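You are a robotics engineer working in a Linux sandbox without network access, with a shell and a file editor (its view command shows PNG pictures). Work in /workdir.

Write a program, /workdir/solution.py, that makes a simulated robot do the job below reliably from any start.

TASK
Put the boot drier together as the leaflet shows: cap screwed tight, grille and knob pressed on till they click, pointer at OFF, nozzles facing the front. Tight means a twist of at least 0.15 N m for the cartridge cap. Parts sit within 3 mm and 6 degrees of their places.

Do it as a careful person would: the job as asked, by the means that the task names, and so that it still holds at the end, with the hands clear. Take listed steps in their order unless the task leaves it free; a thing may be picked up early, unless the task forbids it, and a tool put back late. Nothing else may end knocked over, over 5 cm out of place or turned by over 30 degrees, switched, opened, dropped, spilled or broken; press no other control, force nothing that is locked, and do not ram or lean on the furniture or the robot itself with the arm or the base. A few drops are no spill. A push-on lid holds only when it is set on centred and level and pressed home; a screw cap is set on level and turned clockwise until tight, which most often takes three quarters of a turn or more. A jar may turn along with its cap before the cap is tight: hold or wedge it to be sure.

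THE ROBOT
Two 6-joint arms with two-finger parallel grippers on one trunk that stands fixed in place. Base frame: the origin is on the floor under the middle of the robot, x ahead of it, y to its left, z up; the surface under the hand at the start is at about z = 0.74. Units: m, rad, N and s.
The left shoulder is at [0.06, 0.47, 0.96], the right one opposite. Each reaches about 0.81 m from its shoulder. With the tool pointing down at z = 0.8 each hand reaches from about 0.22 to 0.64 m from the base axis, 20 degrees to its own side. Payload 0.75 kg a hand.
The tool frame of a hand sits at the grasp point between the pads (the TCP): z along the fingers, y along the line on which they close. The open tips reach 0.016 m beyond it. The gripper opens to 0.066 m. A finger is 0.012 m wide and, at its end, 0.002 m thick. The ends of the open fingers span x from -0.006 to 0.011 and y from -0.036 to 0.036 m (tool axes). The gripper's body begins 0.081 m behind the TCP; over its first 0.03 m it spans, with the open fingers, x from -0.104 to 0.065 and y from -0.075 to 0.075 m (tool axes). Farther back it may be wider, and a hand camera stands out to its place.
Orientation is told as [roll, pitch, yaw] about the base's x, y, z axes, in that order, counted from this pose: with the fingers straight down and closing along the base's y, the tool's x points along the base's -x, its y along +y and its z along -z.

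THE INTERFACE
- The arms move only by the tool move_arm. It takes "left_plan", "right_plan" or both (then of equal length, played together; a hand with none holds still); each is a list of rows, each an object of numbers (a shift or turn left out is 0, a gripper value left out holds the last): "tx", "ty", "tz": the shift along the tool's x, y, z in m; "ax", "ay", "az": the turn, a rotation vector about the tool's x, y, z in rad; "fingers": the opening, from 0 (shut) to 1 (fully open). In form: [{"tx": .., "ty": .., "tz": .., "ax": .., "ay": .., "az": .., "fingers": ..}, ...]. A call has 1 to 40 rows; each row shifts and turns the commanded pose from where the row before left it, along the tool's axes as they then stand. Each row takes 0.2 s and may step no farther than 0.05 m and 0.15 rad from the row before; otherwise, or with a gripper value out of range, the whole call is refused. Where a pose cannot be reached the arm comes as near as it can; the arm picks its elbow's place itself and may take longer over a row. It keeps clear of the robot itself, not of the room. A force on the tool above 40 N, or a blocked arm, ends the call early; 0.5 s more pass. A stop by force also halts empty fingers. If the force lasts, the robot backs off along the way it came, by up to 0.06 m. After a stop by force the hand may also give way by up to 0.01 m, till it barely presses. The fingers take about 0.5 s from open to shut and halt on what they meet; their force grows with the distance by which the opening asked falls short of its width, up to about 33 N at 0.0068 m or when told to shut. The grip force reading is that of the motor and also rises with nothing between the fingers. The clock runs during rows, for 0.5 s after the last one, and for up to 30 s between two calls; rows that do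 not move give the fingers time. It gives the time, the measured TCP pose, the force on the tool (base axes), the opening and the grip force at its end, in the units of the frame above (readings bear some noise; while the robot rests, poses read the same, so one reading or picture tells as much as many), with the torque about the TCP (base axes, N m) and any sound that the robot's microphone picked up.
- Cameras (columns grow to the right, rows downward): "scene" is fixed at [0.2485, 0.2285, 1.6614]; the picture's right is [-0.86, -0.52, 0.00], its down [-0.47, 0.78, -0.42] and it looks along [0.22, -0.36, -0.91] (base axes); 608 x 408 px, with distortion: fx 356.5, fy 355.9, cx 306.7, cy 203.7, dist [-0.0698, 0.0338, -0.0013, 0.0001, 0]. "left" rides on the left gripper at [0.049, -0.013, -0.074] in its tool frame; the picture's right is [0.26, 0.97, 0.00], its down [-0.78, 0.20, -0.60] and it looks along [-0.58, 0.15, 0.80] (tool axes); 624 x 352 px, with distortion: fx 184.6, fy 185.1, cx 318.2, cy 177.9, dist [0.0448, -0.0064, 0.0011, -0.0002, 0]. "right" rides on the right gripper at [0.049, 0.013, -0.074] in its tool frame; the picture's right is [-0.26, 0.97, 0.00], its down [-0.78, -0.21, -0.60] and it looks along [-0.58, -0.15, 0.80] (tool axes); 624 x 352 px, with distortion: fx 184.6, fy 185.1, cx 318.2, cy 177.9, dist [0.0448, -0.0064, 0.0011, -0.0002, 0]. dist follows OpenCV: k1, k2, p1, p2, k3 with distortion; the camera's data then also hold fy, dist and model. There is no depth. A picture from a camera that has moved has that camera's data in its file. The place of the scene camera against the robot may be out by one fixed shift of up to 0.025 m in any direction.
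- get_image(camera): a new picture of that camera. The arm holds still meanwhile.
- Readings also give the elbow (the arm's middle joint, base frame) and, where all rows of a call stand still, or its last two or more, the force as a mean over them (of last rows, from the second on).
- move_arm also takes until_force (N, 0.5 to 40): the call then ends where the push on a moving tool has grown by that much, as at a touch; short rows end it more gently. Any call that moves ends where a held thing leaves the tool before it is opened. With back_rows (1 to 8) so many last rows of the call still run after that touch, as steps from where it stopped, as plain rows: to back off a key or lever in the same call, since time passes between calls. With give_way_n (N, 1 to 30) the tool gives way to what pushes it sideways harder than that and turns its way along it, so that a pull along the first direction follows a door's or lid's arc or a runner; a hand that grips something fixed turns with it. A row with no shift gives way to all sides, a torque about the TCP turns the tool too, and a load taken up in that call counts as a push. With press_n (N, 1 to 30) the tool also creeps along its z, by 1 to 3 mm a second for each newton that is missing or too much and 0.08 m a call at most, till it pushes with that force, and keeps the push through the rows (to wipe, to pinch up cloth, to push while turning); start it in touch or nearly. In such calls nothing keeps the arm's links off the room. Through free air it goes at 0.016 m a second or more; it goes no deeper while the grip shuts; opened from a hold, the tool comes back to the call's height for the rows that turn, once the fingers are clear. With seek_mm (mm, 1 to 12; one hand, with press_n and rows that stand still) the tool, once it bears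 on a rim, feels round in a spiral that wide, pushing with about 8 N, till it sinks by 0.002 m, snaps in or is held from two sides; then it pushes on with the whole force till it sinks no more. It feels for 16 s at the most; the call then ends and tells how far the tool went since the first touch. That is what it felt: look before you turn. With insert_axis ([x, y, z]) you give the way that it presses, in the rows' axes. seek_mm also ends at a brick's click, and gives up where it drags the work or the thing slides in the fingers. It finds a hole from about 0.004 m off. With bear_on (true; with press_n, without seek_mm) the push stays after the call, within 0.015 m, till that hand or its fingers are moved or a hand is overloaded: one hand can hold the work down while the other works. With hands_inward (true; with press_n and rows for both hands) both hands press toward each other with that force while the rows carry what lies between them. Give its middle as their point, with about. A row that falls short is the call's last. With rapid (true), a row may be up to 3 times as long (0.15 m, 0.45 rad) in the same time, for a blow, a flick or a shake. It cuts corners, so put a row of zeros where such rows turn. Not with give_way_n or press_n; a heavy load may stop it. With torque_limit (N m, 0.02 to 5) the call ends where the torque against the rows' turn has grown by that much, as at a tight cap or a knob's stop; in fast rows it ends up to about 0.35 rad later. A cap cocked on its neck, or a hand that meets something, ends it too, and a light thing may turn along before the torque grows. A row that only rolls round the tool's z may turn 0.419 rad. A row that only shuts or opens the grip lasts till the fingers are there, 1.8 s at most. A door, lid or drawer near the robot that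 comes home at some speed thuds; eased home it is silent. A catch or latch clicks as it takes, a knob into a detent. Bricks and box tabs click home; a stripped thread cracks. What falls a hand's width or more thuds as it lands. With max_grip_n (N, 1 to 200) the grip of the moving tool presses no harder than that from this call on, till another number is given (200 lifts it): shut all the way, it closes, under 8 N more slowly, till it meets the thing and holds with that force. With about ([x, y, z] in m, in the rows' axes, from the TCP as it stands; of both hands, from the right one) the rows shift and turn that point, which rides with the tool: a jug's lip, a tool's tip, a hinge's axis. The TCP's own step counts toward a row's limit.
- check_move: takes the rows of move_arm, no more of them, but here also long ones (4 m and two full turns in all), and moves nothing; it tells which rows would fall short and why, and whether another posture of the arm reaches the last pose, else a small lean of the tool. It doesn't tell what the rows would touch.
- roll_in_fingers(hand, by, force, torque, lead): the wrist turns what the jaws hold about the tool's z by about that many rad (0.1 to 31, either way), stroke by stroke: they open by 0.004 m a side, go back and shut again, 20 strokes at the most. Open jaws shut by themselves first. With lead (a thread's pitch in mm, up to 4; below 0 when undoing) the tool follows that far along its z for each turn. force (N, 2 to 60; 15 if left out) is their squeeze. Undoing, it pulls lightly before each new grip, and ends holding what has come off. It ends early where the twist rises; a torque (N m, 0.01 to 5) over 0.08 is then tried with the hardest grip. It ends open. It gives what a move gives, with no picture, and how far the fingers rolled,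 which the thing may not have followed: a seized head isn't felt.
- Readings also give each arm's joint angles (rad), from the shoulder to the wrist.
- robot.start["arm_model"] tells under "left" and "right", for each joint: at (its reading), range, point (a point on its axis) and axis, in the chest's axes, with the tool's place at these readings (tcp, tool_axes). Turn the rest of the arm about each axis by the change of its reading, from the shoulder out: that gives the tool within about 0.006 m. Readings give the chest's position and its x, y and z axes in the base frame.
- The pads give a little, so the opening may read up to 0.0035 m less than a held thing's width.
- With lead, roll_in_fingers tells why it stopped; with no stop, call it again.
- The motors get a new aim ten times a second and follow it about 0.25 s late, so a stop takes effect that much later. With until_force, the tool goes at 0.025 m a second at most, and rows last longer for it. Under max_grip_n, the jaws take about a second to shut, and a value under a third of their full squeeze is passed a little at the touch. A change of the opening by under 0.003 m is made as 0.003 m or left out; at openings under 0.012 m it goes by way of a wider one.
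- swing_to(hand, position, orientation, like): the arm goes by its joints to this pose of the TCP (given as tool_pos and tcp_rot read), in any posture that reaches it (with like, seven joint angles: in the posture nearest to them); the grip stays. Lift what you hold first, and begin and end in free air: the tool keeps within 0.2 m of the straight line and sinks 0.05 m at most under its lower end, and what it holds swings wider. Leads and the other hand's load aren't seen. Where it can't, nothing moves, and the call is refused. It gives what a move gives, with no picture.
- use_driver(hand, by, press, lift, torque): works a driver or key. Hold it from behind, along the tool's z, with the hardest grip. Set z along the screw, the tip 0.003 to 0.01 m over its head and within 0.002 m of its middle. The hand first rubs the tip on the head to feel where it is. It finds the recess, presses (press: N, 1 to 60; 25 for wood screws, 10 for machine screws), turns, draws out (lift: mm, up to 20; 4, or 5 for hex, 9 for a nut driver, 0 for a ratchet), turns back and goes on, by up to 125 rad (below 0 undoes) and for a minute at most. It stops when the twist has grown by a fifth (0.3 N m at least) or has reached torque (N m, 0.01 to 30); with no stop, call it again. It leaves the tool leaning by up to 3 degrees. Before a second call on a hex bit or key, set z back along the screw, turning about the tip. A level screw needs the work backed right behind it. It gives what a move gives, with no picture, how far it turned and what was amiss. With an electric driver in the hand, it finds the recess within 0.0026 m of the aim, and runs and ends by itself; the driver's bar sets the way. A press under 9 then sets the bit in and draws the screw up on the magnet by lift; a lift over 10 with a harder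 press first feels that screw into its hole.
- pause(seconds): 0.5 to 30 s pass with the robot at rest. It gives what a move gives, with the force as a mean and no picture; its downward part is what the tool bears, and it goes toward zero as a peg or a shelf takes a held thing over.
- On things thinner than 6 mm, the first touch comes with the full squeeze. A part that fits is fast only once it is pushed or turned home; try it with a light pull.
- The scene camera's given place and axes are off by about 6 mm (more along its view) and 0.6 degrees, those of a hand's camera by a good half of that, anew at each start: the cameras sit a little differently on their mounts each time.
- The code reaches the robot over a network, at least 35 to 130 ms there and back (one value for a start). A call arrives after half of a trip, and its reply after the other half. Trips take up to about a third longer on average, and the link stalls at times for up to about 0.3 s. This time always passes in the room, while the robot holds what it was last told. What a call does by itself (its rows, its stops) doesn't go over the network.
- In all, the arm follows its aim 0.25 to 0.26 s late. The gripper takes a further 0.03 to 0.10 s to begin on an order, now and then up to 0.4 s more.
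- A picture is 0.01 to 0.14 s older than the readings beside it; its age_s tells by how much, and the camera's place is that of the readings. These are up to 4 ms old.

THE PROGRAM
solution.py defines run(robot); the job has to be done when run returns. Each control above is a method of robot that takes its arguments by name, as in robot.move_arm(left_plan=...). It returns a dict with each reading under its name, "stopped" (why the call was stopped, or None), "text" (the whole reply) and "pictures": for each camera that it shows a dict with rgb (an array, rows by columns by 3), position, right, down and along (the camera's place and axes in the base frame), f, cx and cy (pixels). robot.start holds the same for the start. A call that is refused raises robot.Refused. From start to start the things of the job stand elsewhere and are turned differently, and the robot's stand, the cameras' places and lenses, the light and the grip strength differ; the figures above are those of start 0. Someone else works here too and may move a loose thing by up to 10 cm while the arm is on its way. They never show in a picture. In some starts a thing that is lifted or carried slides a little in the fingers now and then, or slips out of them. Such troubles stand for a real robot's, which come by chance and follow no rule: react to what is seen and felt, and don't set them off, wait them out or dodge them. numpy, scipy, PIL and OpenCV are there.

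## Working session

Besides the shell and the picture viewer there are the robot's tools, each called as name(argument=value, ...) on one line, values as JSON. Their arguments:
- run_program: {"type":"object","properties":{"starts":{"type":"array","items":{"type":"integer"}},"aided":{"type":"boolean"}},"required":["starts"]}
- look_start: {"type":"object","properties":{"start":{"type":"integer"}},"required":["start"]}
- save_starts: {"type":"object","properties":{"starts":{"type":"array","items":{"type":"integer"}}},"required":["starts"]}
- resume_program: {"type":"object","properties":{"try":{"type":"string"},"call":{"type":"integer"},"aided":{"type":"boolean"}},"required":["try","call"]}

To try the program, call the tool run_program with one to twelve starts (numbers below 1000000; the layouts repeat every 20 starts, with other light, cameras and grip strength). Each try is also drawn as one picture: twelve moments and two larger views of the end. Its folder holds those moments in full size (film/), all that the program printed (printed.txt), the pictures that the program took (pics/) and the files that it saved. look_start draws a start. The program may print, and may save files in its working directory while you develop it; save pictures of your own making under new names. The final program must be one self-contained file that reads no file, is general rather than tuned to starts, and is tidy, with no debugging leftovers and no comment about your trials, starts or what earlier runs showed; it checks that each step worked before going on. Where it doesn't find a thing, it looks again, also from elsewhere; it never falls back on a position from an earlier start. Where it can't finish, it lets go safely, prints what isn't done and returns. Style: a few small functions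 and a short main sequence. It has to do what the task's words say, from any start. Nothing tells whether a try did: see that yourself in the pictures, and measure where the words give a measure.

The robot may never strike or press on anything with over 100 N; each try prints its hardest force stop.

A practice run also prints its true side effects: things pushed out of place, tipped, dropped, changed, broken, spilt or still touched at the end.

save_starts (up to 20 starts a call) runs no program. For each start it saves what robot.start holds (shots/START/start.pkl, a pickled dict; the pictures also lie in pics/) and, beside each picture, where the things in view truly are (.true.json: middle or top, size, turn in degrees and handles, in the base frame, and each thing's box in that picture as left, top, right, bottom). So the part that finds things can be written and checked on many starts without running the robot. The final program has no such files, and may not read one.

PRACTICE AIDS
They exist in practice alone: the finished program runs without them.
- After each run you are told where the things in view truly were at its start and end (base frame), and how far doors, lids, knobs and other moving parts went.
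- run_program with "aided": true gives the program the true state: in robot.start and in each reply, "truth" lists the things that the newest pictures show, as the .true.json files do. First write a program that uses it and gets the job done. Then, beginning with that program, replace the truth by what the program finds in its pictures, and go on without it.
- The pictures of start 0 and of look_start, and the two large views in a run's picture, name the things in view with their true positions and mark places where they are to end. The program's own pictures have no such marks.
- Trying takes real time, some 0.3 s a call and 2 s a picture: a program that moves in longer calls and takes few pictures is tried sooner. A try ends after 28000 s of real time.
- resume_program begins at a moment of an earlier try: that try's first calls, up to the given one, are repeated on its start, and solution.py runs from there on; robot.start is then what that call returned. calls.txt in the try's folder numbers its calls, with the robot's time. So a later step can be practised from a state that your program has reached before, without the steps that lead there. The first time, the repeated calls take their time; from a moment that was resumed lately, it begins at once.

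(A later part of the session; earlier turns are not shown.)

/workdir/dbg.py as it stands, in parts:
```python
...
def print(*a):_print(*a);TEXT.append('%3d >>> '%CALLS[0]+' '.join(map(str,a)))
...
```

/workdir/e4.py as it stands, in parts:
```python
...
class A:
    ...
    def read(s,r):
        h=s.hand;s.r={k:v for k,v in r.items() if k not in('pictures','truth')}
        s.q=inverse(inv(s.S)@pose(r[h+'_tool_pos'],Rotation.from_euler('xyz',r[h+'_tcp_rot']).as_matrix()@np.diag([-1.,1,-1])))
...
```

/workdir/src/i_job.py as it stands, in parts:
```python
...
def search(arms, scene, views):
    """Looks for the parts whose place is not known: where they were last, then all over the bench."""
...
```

```bash
cd /workdir && cat > lg.py <<'E'
import sys,re
# lg.py RUN name [regex to hide]
L=open(f'/workdir/runs/{sys.argv[1]}/log.txt').read().split('\n');on=False;hide=sys.argv[3] if len(sys.argv)>3 else r' (at|sight|settle) '
for l in L:
    if re.match(r' *\d+ \w.* (left|right) angle',l):on=re.search(sys.argv[2],l[:20])
    if on and not re.search(hide,l):print(re.sub(r' +',' ',l).replace('[ ','[').replace(' ]',']').replace('; the commanded pose is now the measured one',';M').replace('(the readings are from after the stop)','')[:210])
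E
python3 lg.py 019_start63 "cap|grille|knob" " (at|sight|settle|drier|held) "; python3 lg.py 019_start79 "grille|knob" " (at|sight|settle|drier) "
```

```text
 78 grille left angle 180 w 51 h 8 aside 0 ahead 0 lean -15 open 66 cost 0.6 to [0. 40.1 60.3 0.]
 89 shut 50.2 of 51.0
100 dip [-0.6 -0.4 -9.6] [14.0, -12.4, 4.4]
103 after 0.89 412 [-0. 0.3 1.9 -0. 0.1 0.2] other 0.89 413 [-0.1 0.4 2.1 -0.1 0.4 0.2] #19
110 press 14 [1.2 1.6 -3.9] [8.6, -7.0, 17.0] 
111 [move_arm] heard: snap
111 press 22 [2.4 3.4 -4.7] [-1.9, 4.6, 23.8] snap
112 eased [1.8 2.2 -4.2] [-11.3, 10.3, 4.8] snap
115 after 0.89 475 [-0. -0.2 0.3 0.1 0.2 0.4] other 0.89 475 [-0. -0.2 0.3 0.1 0.4 0.4] #20
137 cap left angle 15 w 42 h 17 aside -2 ahead 0 lean 0 open 58 cost 0.1 to [-97. -40. 60.5 15.]
148 shut 40.0 of 42.0
158 dip [0.8 0.5 -3.] [1.1, -2.0, 9.1]
159 stroke 1.56 [0.8 -0.2 4.7] [-0.04, -0.08, 0.1] [0.8, 0.6, 13.7] 39.4
168 stroke 3.14 [-1.4 1. -4.6] [0.09, 0.06, 0.07] [1.2, -2.3, 0.8] 39.1
175 stroke 3.14 [-0.7 -0.1 -2.9] [0.16, 0.05, 0.09] [5.0, -7.1, 8.1] 39.1
180 stroke 3.14 [-0.1 -0.6 0.5] [-0.33, -0.18, 0.08] [1.1, -4.4, 5.2] 39.1
185 [move_arm] stopped in row 22 (left hand): the torque grew by the amount asked;M
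185 stroke 1.64 [-0.1 -0.3 1.6] [0.19, 0.18, -0.07] [3.6, -3.7, 1.6] 39.7
193 [move_arm] stopped in row 4 (left hand): the torque grew by the amount asked;M
193 stroke 0.07 [-1.1 1.1 -1.2] [0.19, 0.25, -0.29] [4.9, -4.3, 1.6] 39.4
196 after 0.93 102 [-0.1 -0.1 0.4 -0.1 -0.1 0.] other 0.94 102 [-0.1 -0.2 0.7 -0.2 -0. 0.] #34
218 knob right angle 210 w 32 h 10 aside 0 ahead 0 lean -8 open 48 cost 0.1 to [97. -43.3 61. 0.]
230 shut 29.8 of 31.5
237 dip [0.3 -0.1 -0.7] [-7.0, -6.6, 9.9]
238 seek [0.1 -0. -7.9]
241 after 0.74 107 [0.2 -0.7 0.7 0.3 -0.5 0.] other 0.82 110 [0.8 -1. 2.8 -0.2 -1.3 -1.3] #48
248 [move_arm] heard: snap
248 press 14 [-1.9 0.1 -3.8] [-4.2, -4.4, 18.1] snap
249 eased [-1.1 -0.3 -3.3] [-5.0, -7.1, 3.2] snap
252 after 0.74 107 [0.4 -0.8 0.8 0.1 -0.6 -0.5] other 0.79 110 [0.7 -0.9 1.5 -0.2 -1.8 -1.7] #49
 55 grille left angle 0 w 51 h 8 aside -15 ahead 0 lean 28 open 66 cost 1.7 to [0. 40.1 60.3 0.]
 67 shut 50.0 of 51.0
 70 held 0.96 501 [0.9 -0.1 0.5 0. 0.1 -0.3] slid 0.96 501 [0.9 -0.1 0.5 0. 0.1 -0.3] #11
 72 held 0.95 503 [-0.4 0. 0.2 0. 0.1 -0.2] slid 0.95 504 [-0.4 0. 0.2 0. 0.1 -0.2] #12
 78 dip [0.3 1.7 -3.6] [0.9, 0.7, 3.6]
 79 lower 5.4 [15.3, -10.7, 11.9]
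 80 lower 5.4 [8.6, -4.6, 11.1]
 81 [move_arm] left hand out of reach, approached as far as the arm can: row 1 (row 1: the arm is stretched; short by 0.0 m and 0.052 rad)
 83 after 0.97 339 [0.5 -0.1 1.1 0. -0.1 2.9] other 0.97 339 [0.3 -0.1 1.2 0. -0. 2.8] #13
 85 after 0.96 325 [0.4 -0.1 1.1 -0.2 -0. 2.8] other 0.96 326 [0. -0.1 1.4 -0.3 0.1 2.7] #14
 85 >>> Trying again: the grille doesn't sit right for pressing
 85 grille right angle 0 w 51 h 8 aside 8 ahead 0 lean -28 open 66 cost 1.0 to [0. 40.1 60.3 0.]
 97 shut 50.2 of 51.0
100 held 0.79 540 [-0.5 -0. -0.5 -0. 0.4 -1.] slid 0.79 540 [-0.5 -0. -0.5 -0. 0.6 -1.] #19
102 held 0.82 539 [-0. -0. -0.1 -0. 0.2 -0.] slid 0.82 539 [0. -0. -0.1 -0. 0.2 -0.] #20
107 dip [0.1 0.6 -0.5] [-7.2, -4.6, 2.7]
108 [move_arm] the right tool went since the first touch: [-0.0022, -0.0007, -0.0002]
108 seek [-0.6 -1.3 -9.4]
109 [move_arm] right hand out of reach, approached as far as the arm can: row 1 (row 1: the arm can't take that pose from this posture; short by 0.0 m and 0.052 rad)
111 after 0.37 396 [0.3 1.5 1.7 0.1 0.1 -0.1] other 0.91 420 [-1.1 1.5 2.3 0.1 -0.8 0.] #21
115 press 14 [-3.5 2.2 -3.3] [-9.9, -10.6, 16.0] 
116 press 22 [-6.2 4.5 -3.5] [-10.8, -11.4, 22.1] 
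117 press 30 [-9.6 8. -3.7] [-14.1, -15.5, 30.6] 
118 press 30 [-10.9 9.2 -3.8] [-7.7, -10.4, 36.0] 
119 !shove [-11.4 9.1 -1.9] [-10.6, -7.7, 0.3] 
120 eased [-12.2 10.9 -1.2] [0.7, 1.0, 2.3] 
123 after 0.90 449 [0.4 -0.3 1.8 0.1 -0.4 2.2] other 0.90 449 [0.5 -0.3 2.1 0.1 -0.7 2.2] #22
123 >>> Trying again: the grille is not fast
123 grille right angle 180 w 51 h 8 aside -8 ahead 0 lean 28 open 66 cost 1.1 to [0. 40.1 60.3 0.]
134 shut 50.0 of 51.0
137 held 0.89 517 [0.2 0.1 0.3 0.4 -0.1 0.1] slid 0.89 516 [0.3 0.1 0.3 0.4 -0.1 0.1] #27
139 held 0.91 514 [0.4 -0. -0.2 -0. -0.1 -0.1] slid 0.91 514 [0.4 -0. -0.2 -0. -0.1 -0.1] #28
145 dip [-0.5 0.7 1.3] [-3.4, -3.0, 3.0]
146 [move_arm] the right tool went since the first touch: [-0.0013, -0.0017, -0.0034] / stopped in row 3 (right hand): it sank and bears again, or is held from two sides;M
146 seek [-1.4 1.5 -8.6]
147 lower 1.4 [-19.3, -18.6, 5.2]
148 lower 1.5 [-16.8, -16.4, 5.9]
151 after 0.95 362 [-0.2 -0.2 1.3 0.2 0.2 -0.8] other 0.95 363 [0.1 -0.2 1.6 0.1 0.1 -0.7] #29
155 press 14 [-1.6 3.1 -2.5] [-5.3, -5.8, 16.0] 
156 press 22 [-3.8 5.9 -2.7] [-4.8, -6.9, 22.5] 
157 [move_arm] heard: snap
157 press 30 [-5.5 8.2 -3.5] [-1.3, -7.0, 34.8] snap
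158 eased [-4.8 6.3 -3.5] [-12.6, -9.7, 11.0] snap
161 after 0.94 370 [-0. 0. 0.3 0.2 0.1 -1.8] other 0.94 369 [-0. 0.1 0.3 0.3 0.1 -1.8] #30
266 knob right angle 180 w 32 h 10 aside 0 ahead 0 lean -8 open 48 cost 0.1 to [97. -43.3 61. 0.]
277 shut 29.5 of 31.5
280 held 0.71 137 [-0.6 0.2 0.7 0.1 0.6 -0.] slid 0.72 133 [0.4 -0.1 -2.1 0.2 5.8 -4.6] #56
282 held 0.72 140 [-0.1 0.1 0.5 -0.2 0.2 -0.9] slid 0.72 140 [-0.1 0.1 0.6 -0.2 0.4 -1.3] #57
288 dip [-0.3 -0.2 -0.4] [-1.6, -0.1, 11.9]
289 [move_arm] the right tool went since the first touch: [-0.0006, -0.0008, -0.0076] / stopped in row 3 (right hand): it sank and bears again, or is held from two sides;M
289 seek [0.5 -0.7 -8.]
292 after 0.73 108 [0.3 -1.1 0.8 -0.2 -0.5 -0.7] other 0.79 111 [0.6 -1.4 2.3 -0.8 -0.8 -1.1] #58
296 press 14 [-1.3 1.1 -4.1] [-1.6, -1.2, 18.1] 
297 press 22 [-1.4 1.5 -4.1] [-1.6, 0.2, 26.0] 
298 press 30 [-1.3 1.8 -4.2] [-2.2, -2.5, 33.6] 
299 press 30 [-1.3 2. -4.4] [-4.3, -2.1, 33.9] 
300 !shove [-2. 1.9 -3.5] [2.6, 1.7, 5.5] 
301 eased [-1.9 2.1 -3.4] [0.5, 1.5, 7.5] 
304 after 0.75 109 [0.2 -0.9 0.8 -0.1 -0.4 -9.2] other 0.80 111 [0.4 -1.1 2.6 -0.4 -0.3 -9.6] #59
306 after 0.77 99 [0.1 -0.9 0.4 -0.2 -0.4 -8.8] other 0.80 98 [0.2 -1.2 1.1 -0.9 -1. -8.9] #60
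306 >>> Trying again: the knob is not in its place
306 knob right angle 180 w 32 h 10 aside 0 ahead 0 lean 0 open 48 cost 0.0 to [97. -43.3 61. 0.]
317 shut 29.5 of 31.5
320 held 0.72 136 [0. 0.2 -0.5 -0. 0.1 0.7] slid 0.74 138 [0.2 0.1 -0.9 -0.1 0.4 0.9] #65
322 held 0.74 137 [0.1 -0. -0.2 0.1 0.2 -0.1] slid 0.70 133 [0.9 -0.1 -1.4 0.1 4.9 -5.] #66
328 dip [-1.3 -0.1 0.] [-2.0, -2.0, 7.0]
329 [move_arm] the right tool went since the first touch: [-0.0003, -0.0009, -0.0081] / stopped in row 3 (right hand): it sank and bears again, or is held from two sides;M
329 seek [0. -0.6 -8.2]
332 after 0.80 108 [0.4 -1.1 0.8 0.1 -0.3 -1.4] other 0.83 112 [0.9 -1.4 2.9 0.1 -0.2 -2.1] #67
337 press 14 [-1.2 1.3 -4.6] [3.9, 3.6, 18.8] 
338 [move_arm] heard: snap
338 press 22 [-1.1 0.7 -5.6] [-4.8, -3.5, 26.1] snap
339 eased [0.1 -0.6 -4.6] [-7.1, -6.5, 2.1] snap
342 after 0.82 111 [0.3 -1.1 0.2 -0.1 -0. -1.6] other 0.85 110 [0.4 -1.2 0.6 -0.4 -0.2 -2.] #68
```

```bash
cd /workdir && python3 lg.py 019_start61 "filter|knob|grille|cap" " (at|sight|settle|drier) "; python3 lg.py 019_start78 "knob|grille" " (at|sight|settle|drier|held) "; python3 lg.py 019_start78 "brace" " (at|settle|drier) "; grep -h "force on the tool" runs/019_*/log.txt | cut -c1-120; grep -h "stroke" runs/019_start7*/log.txt
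```

```text
 52 filter left angle 180 w 42 h 14 aside 6 ahead 0 lean 0 open 50 cost 3.0 to [0. 40.1 50. 180.]
 63 shut 40.8 of 42.0
 66 held 0.72 297 [-0.9 -0. 0.9 -0. -1.4 -0.1] slid 0.67 296 [-0. 0. 2.2 -1.1 8. -0.5] #10
 68 held 0.76 294 [0. 0. -0.1 0.1 -0.1 -0.1] slid 0.76 296 [0. 0. -0.1 0.2 -0.2 -0.1] #11
 73 dip [0.2 0.2 -0.6] [3.1, -2.9, 8.3]
 74 [move_arm] the left tool went since the first touch: [0.0001, 0.001, -0.0058] / stopped in row 3 (left hand): it sank and bears again, or is held from two sides;M
 74 seek [-1. 0.7 -6.6]
 75 lower 3.4 [-1.0, 1.4, 10.9]
 76 lower 3.3 [-4.7, 6.7, 17.8]
 78 held 0.80 297 [-0.1 -0. 0.4 -0.2 -1.6 0.1] slid 0.82 297 [-0.3 -0. 0.5 -0.1 -2.7 0.1] #12
 84 dip [-0.1 0.2 -6.3] [1.2, -2.2, 6.2]
 85 lower 3.7 [-17.1, 18.1, 7.2]
 86 lower 3.7 [-4.9, 3.9, 16.1]
 88 held 0.79 296 [0.1 0. -0.1 0.3 -0.8 0.] slid 0.81 297 [0.1 0. -0.1 0.4 -1.3 -0.] #13
 91 dip [0.5 0.4 -2.] [1.9, -3.1, 8.8]
 92 [move_arm] the left tool went since the first touch: [-0.0003, 0.002, 0.0]
 92 seek [-1.1 0.2 -6.]
 93 lower 4.2 [5.1, -6.8, 3.8]
 94 lower 3.9 [2.2, -2.0, 14.3]
 96 held 0.80 298 [-0.1 -0. 0.1 -0.1 0.4 -0.] slid 0.79 298 [-0.1 -0. 0.1 -0.3 0.6 0.] #14
 98 dip [0.1 1. -0.8] [8.3, -10.1, 9.1]
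 99 seek [-0.7 0.3 -5.5]
100 lower 4.1 [6.9, -4.6, 15.7]
101 lower 4.1 [-22.2, 25.3, 13.5]
102 >>> Trying again: the filter doesn't go in
105 held 0.72 292 [0.1 0.1 -0. -0.2 -0.1 0.] slid 0.72 290 [0.1 0.1 -0. -0.3 -0.2 0.] #15
107 lower 2.1 [-6.5, 1.0, 37.6]
108 lower 1.0 [1.9, -0.1, -2.5]
112 filter left angle 0 w 42 h 14 aside 0 ahead 0 lean -15 open 58 cost 0.4 to [0. 40.1 50. 180.]
123 shut 40.8 of 42.0
126 held 0.87 289 [-0.2 0.1 0.4 -0.6 -0.1 -0.1] slid 0.87 288 [-0.2 0.1 0.4 -0.8 -0.1 -0.1] #21
128 held 0.90 287 [0. -0. 0.1 -0.3 -0.1 -0.] slid 0.90 286 [0. -0. 0.1 -0.5 -0.1 -0.] #22
130 dip [0.7 0.9 -3.7] [2.8, -2.9, 3.8]
131 lower -0.1 [-3.0, 5.1, 8.7]
134 after 0.83 192 [0.8 0. -0.3 -0.1 0. -0.2] other 0.84 192 [0.9 -0.2 -0.3 -0.7 -0.3 -0.2] #23
134 grille left angle 180 w 51 h 8 aside 8 ahead 0 lean 0 open 66 cost 0.5 to [0. 40.1 60.3 180.]
146 shut 50.0 of 51.0
149 held 0.82 656 [-0.4 0.1 0.3 -0.2 0.1 0.1] slid 0.82 656 [-0.4 0.1 0.3 -0.3 0.1 0.1] #28
151 held 0.86 652 [-0. -0. 0. 0.1 -0.1 -0.1] slid 0.86 652 [-0. -0. 0.1 0.2 -0.1 -0.1] #29
157 dip [0.1 0.8 -5.4] [-0.4, 0.5, 4.7]
158 lower 1.5 [7.8, -7.3, 13.1]
159 [move_arm] heard: snap
159 lower 0.6 [2.1, -4.4, 12.9]
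162 after 0.87 439 [0. -0. 0.7 -0.1 0.1 0.1] other 0.87 439 [0. -0. 0.7 -0.2 0.1 0.1] #30
187 cap left angle 345 w 42 h 17 aside -2 ahead 0 lean 0 open 58 cost 0.0 to [-97. -40. 60.5 30.]
198 shut 40.3 of 42.0
201 held 0.61 148 [0.1 0.3 0.2 -0.1 -0.2 0.] slid 0.62 145 [0.8 0.6 -0.1 -0.5 2.2 -0.] #42
203 held 0.65 148 [0. 0. -0.1 -0.1 0. 0.1] slid 0.67 144 [0.5 0.2 0. -0.8 2.6 0.1] #43
209 dip [-0.2 -0.1 -3.9] [2.2, 0.7, 9.8]
210 stroke 1.56 [0.7 -0.7 4.6] [-0.17, -0.01, 0.09] [-0.6, 2.2, 9.4] 40.3
216 stroke 3.13 [1.2 -2. -3.2] [-0.15, 0.17, 0.16] [-1.5, -1.8, 9.5] 40.1
221 stroke 3.14 [1. -1.1 0.1] [0.06, 0.09, 0.05] [0.9, -1.8, 9.4] 40.1
229 stroke 3.13 [0.9 -0.9 -3.2] [-0.14, -0.21, 0.04] [-1.4, 1.9, 4.5] 40.1
234 [move_arm] stopped in row 22 (left hand): the torque grew by the amount asked;M
234 stroke 1.56 [0.3 -0.5 1.] [-0.21, -0.12, -0.29] [-3.2, 2.1, -1.3] 40.3
241 [move_arm] stopped in row 3 (left hand): the torque grew by the amount asked;M
241 stroke 0.05 [-0.1 -0.2 0.4] [-0.23, -0.13, -0.32] [-1.2, 0.3, 0.7] 40.4
244 after 0.92 98 [-0.2 0. 0.8 -0. -0.1 -0.] other 0.93 99 [-0.3 -0.1 1.1 0. 0.1 0.] #44
268 knob right angle 345 w 32 h 10 aside 0 ahead 0 lean 15 open 48 cost 1.8 to [97. -43.3 61. 0.]
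279 shut 30.8 of 31.5
283 held 0.82 169 [0.3 0.2 -0.5 0.6 0.2 -0.2] slid 0.79 170 [0.4 0.1 -0.6 0.7 0.2 -0.3] #56
285 held 0.78 170 [-0.1 0. 0.1 0.2 0.1 0.6] slid 0.79 170 [-0.1 0. 0.1 0.3 0.1 0.5] #57
290 dip [-0. -0. -5.6] [2.4, 3.4, 3.2]
291 lower 0.8 [0.5, 2.9, 8.9]
294 after 0.75 129 [0.3 -0.5 1.2 0.2 -0.1 -4.8] other 0.76 132 [0.1 -0.1 2.1 0.9 -0.8 -3.7] #58
296 after 0.75 122 [0.4 -0.5 1. 0.3 0.1 -4.2] other 0.79 122 [-0.2 -0.2 2.5 0.4 -0. -3.4] #59
296 >>> Trying again: the knob doesn't sit right for pressing
296 knob right angle 225 w 32 h 10 aside 0 ahead 0 lean 8 open 48 cost 0.1 to [97. -43.3 61. 0.]
307 shut 30.4 of 31.5
310 held 0.60 174 [0. 0.1 -0.5 -0.1 0. -1.3] slid 0.62 176 [0. 0.1 -0.5 -0.4 -0. -0.9] #64
312 held 0.70 174 [0.1 0.1 -0.3 0. 0.1 1.1] slid 0.71 174 [0.2 0.1 -0.4 -0. 0.1 1.] #65
316 dip [-0.9 -0.1 -0.4] [3.8, 4.4, 16.0]
317 [move_arm] the right tool went since the first touch: [0.0001, -0.0005, -0.007] / stopped in row 3 (right hand): it sank and bears again, or is held from two sides;M
317 seek [-0.5 0.1 -7.5]
318 lower 1.3 [-11.1, -15.6, 12.8]
319 [move_arm] heard: snap
319 lower -0.1 [-0.9, -2.3, 20.0]
322 after 0.74 133 [0.1 -0.7 0.5 0.1 -0. 1.] other 0.73 133 [0.3 -0.8 0.7 -0.5 -0.4 0.7] #66
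 55 grille left angle 0 w 51 h 8 aside -8 ahead 0 lean 8 open 66 cost 0.4 to [0. 40.1 60.3 0.]
 66 shut 50.3 of 51.0
 73 dip [-0.1 1.4 -5.7] [-8.0, 9.2, 4.2]
 74 lower 1.6 [8.9, -7.5, 13.8]
 75 lower 1.6 [8.1, -8.0, 16.8]
 78 after 0.95 433 [-0.4 -0.8 1.7 0.4 -0. 0.1] other 0.96 433 [-0.6 -0.8 1.9 0.5 0.1 0.1] #13
 82 [move_arm] heard: snap
 82 press 14 [1.5 1.5 -5.2] [2.9, -1.7, 18.5] snap
 83 eased [0.8 0. -4.9] [-9.3, 12.0, 1.4] snap
 86 after 0.96 439 [-0.3 -0.3 0.5 0.3 0. 0.2] other 0.96 438 [-0.4 -0.3 0.6 0.4 0. 0.2] #14
194 knob right angle 105 w 32 h 10 aside 0 ahead 0 lean 8 open 48 cost 0.4 to [97. -43.3 61. 0.]
205 shut 30.0 of 31.5
212 dip [-0.2 1.4 0.7] [1.0, 0.1, 15.7]
213 seek [-0.4 -1. -7.7]
214 lower 1.1 [-13.7, -4.1, 17.1]
217 after 0.77 122 [-0.4 -0.8 1.3 -0. -0. 3.9] other 0.84 123 [0.1 -1.5 3.1 -0. -0.7 2.] #42
219 after 0.76 108 [-0.2 -0.8 1. -0.2 -0.1 3.3] other 0.87 109 [0. -1.7 4. -0. -0.4 1.8] #43
225 [move_arm] heard: snap
225 press 14 [-1. -0.3 -6.3] [-4.9, -6.2, 17.5] snap
226 eased [0. -1.1 -6.4] [-3.8, -5.4, 1.5] snap
229 after 0.80 109 [0. -0.9 0.4 -0.1 0.1 0.8] other 0.84 107 [0.3 -1.5 2. -0.3 -0.1 1.1] #44
280 brace right angle 0 w 22 h 7 aside 0 ahead 0 lean 0 open 38 cost 2.3 to [280. 20. 0. 90.]
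284 sight 0.66 482 [-1.3 0.2 -0. -0. 0.3 -0.2] #59
286 sight 0.24 490 [-3.4 -0.7 0.2 0. 0. 0.4] #60
286 >>> Trying again: the brace is no longer where it was
291 find brace 0.70 [13.7 -153.5 0.2 177.7]
291 brace left angle 90 w 5 h 7 aside 0 ahead -104 lean 0 open 21 cost 3.2 to [-220. -60. 0. -45.]
295 sight 0.74 615 [-0.2 0.8 -0. -0.4 0.2 0.2] #61
297 sight 0.75 641 [0.3 0.1 0.4 -0.3 0.1 0.1] #62
299 sight 0.77 711 [0.3 -0.4 0.5 -0.2 -0.1 -0.1] #63
301 sight 0.74 698 [0.2 0. -0.1 0.1 -0.1 -0.1] #64
303 shut 4.4 of 5.0
305 [move_arm] stopped in row 5 (left hand): the held thing left the tool;M
305 >>> Trying again: the brace is not in the fingers
310 find brace 0.70 [13.5 -154.2 0.3 177.4]
310 brace right angle 90 w 5 h 7 aside 0 ahead 104 lean 0 open 21 cost 3.3 to [280. 20. 0. -90.]
313 sight 0.61 580 [0.6 -0.2 -0.3 -0.1 0.1 0.] #65
315 sight 0.62 620 [-0.1 0. -0.1 -0.1 0.1 -0.] #66
317 sight 0.59 651 [0.5 -0. 0.2 -0.1 -0. 0.1] #67
319 sight 0.57 674 [-0.3 -0.2 -0. -0.2 0. -0.] #68
321 shut 4.4 of 5.0
325 held 0.37 588 [-1.6 0.5 -0.4 -0.4 -0.1 0.6] slid 0.64 609 [0.5 -0.1 -6.5 1.5 3.4 0.] !SLID #69
328 lower 0.6 [-6.7, -2.6, 3.0]
331 sight 0.79 578 [0.1 -0.1 0.1 -0.1 0.1 0.2] #70
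331 brace right angle 180 w 22 h 7 aside 0 ahead 0 lean -28 open 38 cost 1.0 to [0. 40.1 159. 180.]
334 sight 0.72 463 [-0.3 -0.5 0.9 -0. 0.1 0.] #71
336 sight 0.72 512 [0.3 -0.3 0.1 -0. 0. 0.] #72
338 sight 0.71 559 [-0.4 0.1 0.2 0. -0.1 -0.1] #73
340 sight 0.73 614 [0.1 0.1 -0.1 0. -0.3 0.] #74
342 shut 21.1 of 21.5
345 held 0.46 630 [0.5 0.1 -1.6 0.2 -0.6 0.4] slid 0.65 670 [-0.1 -0.1 -3.7 0.3 0.5 0.3] !SLID #75
347 held 0.66 675 [-0.1 0.1 0. 0.1 -0.1 -0.1] slid 0.66 672 [-0.2 0.1 0. 0.2 -0.1 -0.1] #76
351 dip [0.3 -0.9 -6.2] [8.6, 7.1, -0.1]
352 lower 3.0 [3.2, 2.0, 4.2]
353 lower 1.5 [9.1, 4.2, 13.1]
356 after 0.64 428 [0.5 -0.7 0.7 0.1 -0.6 -0.2] other 0.64 411 [0.3 -0.7 0.2 0.2 -2.1 -0.2] #77
 93       [move_arm] stopped in row 4 (left hand): the force on the tool passed its limit at 40 N (the readings are from
 99       [move_arm] the left tool went since the first touch: [-0.0002, 0.0004, -0.0046] / stopped in row 3 (left hand)
108       [move_arm] stopped in row 3 (left hand): the force on the tool passed its limit at 40 N (the readings are from
392       [move_arm] stopped in row 1 (left hand): the force on the tool passed its limit at 40 N (the readings are from
119       [move_arm] stopped in row 2 (right hand): the force on the tool passed its limit at 40 N (the readings are fro
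300       [move_arm] stopped in row 6 (right hand): the force on the tool passed its limit at 47 N (the readings are fro
136    stroke 1.57 [-0.2 -1.4  4.1] [-0.46, -0.26, 0.04] [-4.8, 3.2, -0.5] 39.2
141    stroke 3.15 [ 0.5  0.2 -0.3] [-0.04, -0.08, 0.0] [-3.0, 5.1, 2.2] 39.2
148    stroke 3.14 [ 0.6 -0.1 -1.3] [-0.05, 0.17, 0.13] [2.0, -4.1, 7.4] 39.2
157    stroke 3.15 [ 0.   0.8 -2.5] [-0.44, -0.25, 0.0] [-1.5, 2.6, 1.2] 39.2
163    stroke 1.57 [-1.1 -0.6 -0.6] [-0.21, -0.12, -0.32] [-2.9, 3.6, -2.9] 39.2
168    stroke 0.05 [ 1.3 -2.   1. ] [-0.03, -0.03, -0.34] [-4.3, 3.6, -0.9] 39.6
206    stroke 1.57 [-0.4  1.1  5.3] [-0.1, -0.02, 0.06] [0.4, -0.9, 5.8] 39.2
211    stroke 3.14 [ 0.6 -0.3 -1.5] [-0.23, -0.44, 0.07] [-10.4, 11.1, 3.1] 39.2
218    stroke 3.14 [ 0.2  0.1 -2.4] [-0.44, -0.52, 0.04] [-6.8, 7.0, 2.1] 39.2
224    stroke 3.14 [ 0.1 -0.  -2.6] [-0.56, -0.47, 0.05] [-6.2, 5.1, 1.5] 39.2
232    stroke 1.45 [ 0.   0.2 -2.7] [-0.07, -0.61, -0.32] [-5.8, 5.8, -1.7] 39.2
237    stroke 0.11 [ 0.4 -0.9 -0.9] [-0.49, 0.03, -0.24] [-2.6, 4.1, -0.3] 40.0
```

```bash
cd /workdir && awk '$1>=52 && $1<=66 || $1>=102 && $1<=111 || $1>=380 && $1<=400' runs/019_start61/log.txt | sed -E 's/ +/ /g' | cut -c1-170; grep -h -E "out of reach" runs/019_*/log.txt | cut -c1-200; cat runs/019_*/log.txt | grep -c settle
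```

```text
 52 sight 0.73 269 [-1. -0.5 0.7 -0.2 0. -0.3] #5
 52 filter left angle 180 w 42 h 14 aside 6 ahead 0 lean 0 open 50 cost 3.0 to [ 0. 40.1 50. 180. ]
 55 sight 0.79 221 [-1.1 0.5 1.2 -0. -0. 0.5] #6
 56 at 52 [-0.9 -0.4 -0.1]
 57 sight 0.83 236 [ 0.1 0.2 0.5 -0. 0.1 -0. ] #7
 58 at 34 [0.2 0.6 0.7]
 59 sight 0.81 260 [-0.2 0. -0.4 -0. 0.1 -0.1] #8
 60 at 16 [0.4 0.4 0.3]
 61 sight 0.79 295 [ 0.2 0.1 0.3 0. 0.2 -0. ] #9
 62 settle [-0.3 -1.8 -1.6]
 62 at 0 [-0.4 -1.8 -1.6]
 63 shut 40.8 of 42.0
 66 held 0.72 297 [-0.9 -0. 0.9 -0. -1.4 -0.1] slid 0.67 296 [-0. 0. 2.2 -1.1 8. -0.5] #10
 66 drier 0.68 539 [-0.6 -0.3 -0.2 -0.4 -0.3 -0.1]
102 >>> Trying again: the filter doesn't go in
105 held 0.72 292 [ 0.1 0.1 -0. -0.2 -0.1 0. ] slid 0.72 290 [ 0.1 0.1 -0. -0.3 -0.2 0. ] #15
106 settle [1.5 0. 0.9]
107 lower 2.1 [-6.5, 1.0, 37.6]
108 [move_arm] stopped in row 3 (left hand): the force on the tool passed its limit at 40 N (the readings are from after the stop); the commanded pose is now the measured
108 lower 1.0 [1.9, -0.1, -2.5]
111 sight 0.77 221 [-0.2 -0.1 1.6 -0. 0. 0. ] #16
380 at 34 [ 0.3 -0.3 -0.4]
381 sight 0.68 660 [-0.3 -0.2 -0. 0.1 0. 0.1] #83
382 at 16 [-0.4 0.5 -0.2]
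383 sight 0.68 709 [-0.1 0.2 -0.1 -0. -0. -0.1] #84
384 settle [-1.6 -0.7 -0.6]
384 at 0 [-1.5 -0.7 -0.6]
385 shut 4.2 of 5.0
388 held 0.65 610 [-0.7 0.3 0.7 0.2 -0.4 -0. ] slid 0.64 620 [-0.7 0.3 0.7 0.2 -0.8 -0. ] #85
389 settle [ 0.6 -0.6 0.4]
390 lower 1.7 [-10.0, 6.0, 20.5]
391 lower 1.9 [-13.7, 7.3, 29.4]
392 [move_arm] stopped in row 1 (left hand): the force on the tool passed its limit at 40 N (the readings are from after the stop); the commanded pose is now the measured
394 sight 0.66 577 [-0.1 0.8 1.1 0.1 0.1 -0.1] #86
394 brace left angle 180 w 22 h 7 aside 0 ahead 0 lean -8 open 38 cost 0.4 to [ 0. 40.1 159. 0. ]
397 sight 0.65 453 [ 0.2 -0.5 0.5 -0.1 -0.2 0. ] #87
398 at 52 [0.6 1. 1.5]
399 sight 0.70 522 [-0.1 0. 0.4 0. -0.3 0.1] #88
400 at 34 [ 0.3 -0.5 0.6]
 81       [move_arm] left hand out of reach, approached as far as the arm can: row 1 (row 1: the arm is stretched; short by 0.0 m and 0.052 rad)
109       [move_arm] right hand out of reach, approached as far as the arm can: row 1 (row 1: the arm can't take that pose from this posture; short by 0.0 m and 0.052 rad)
288
```

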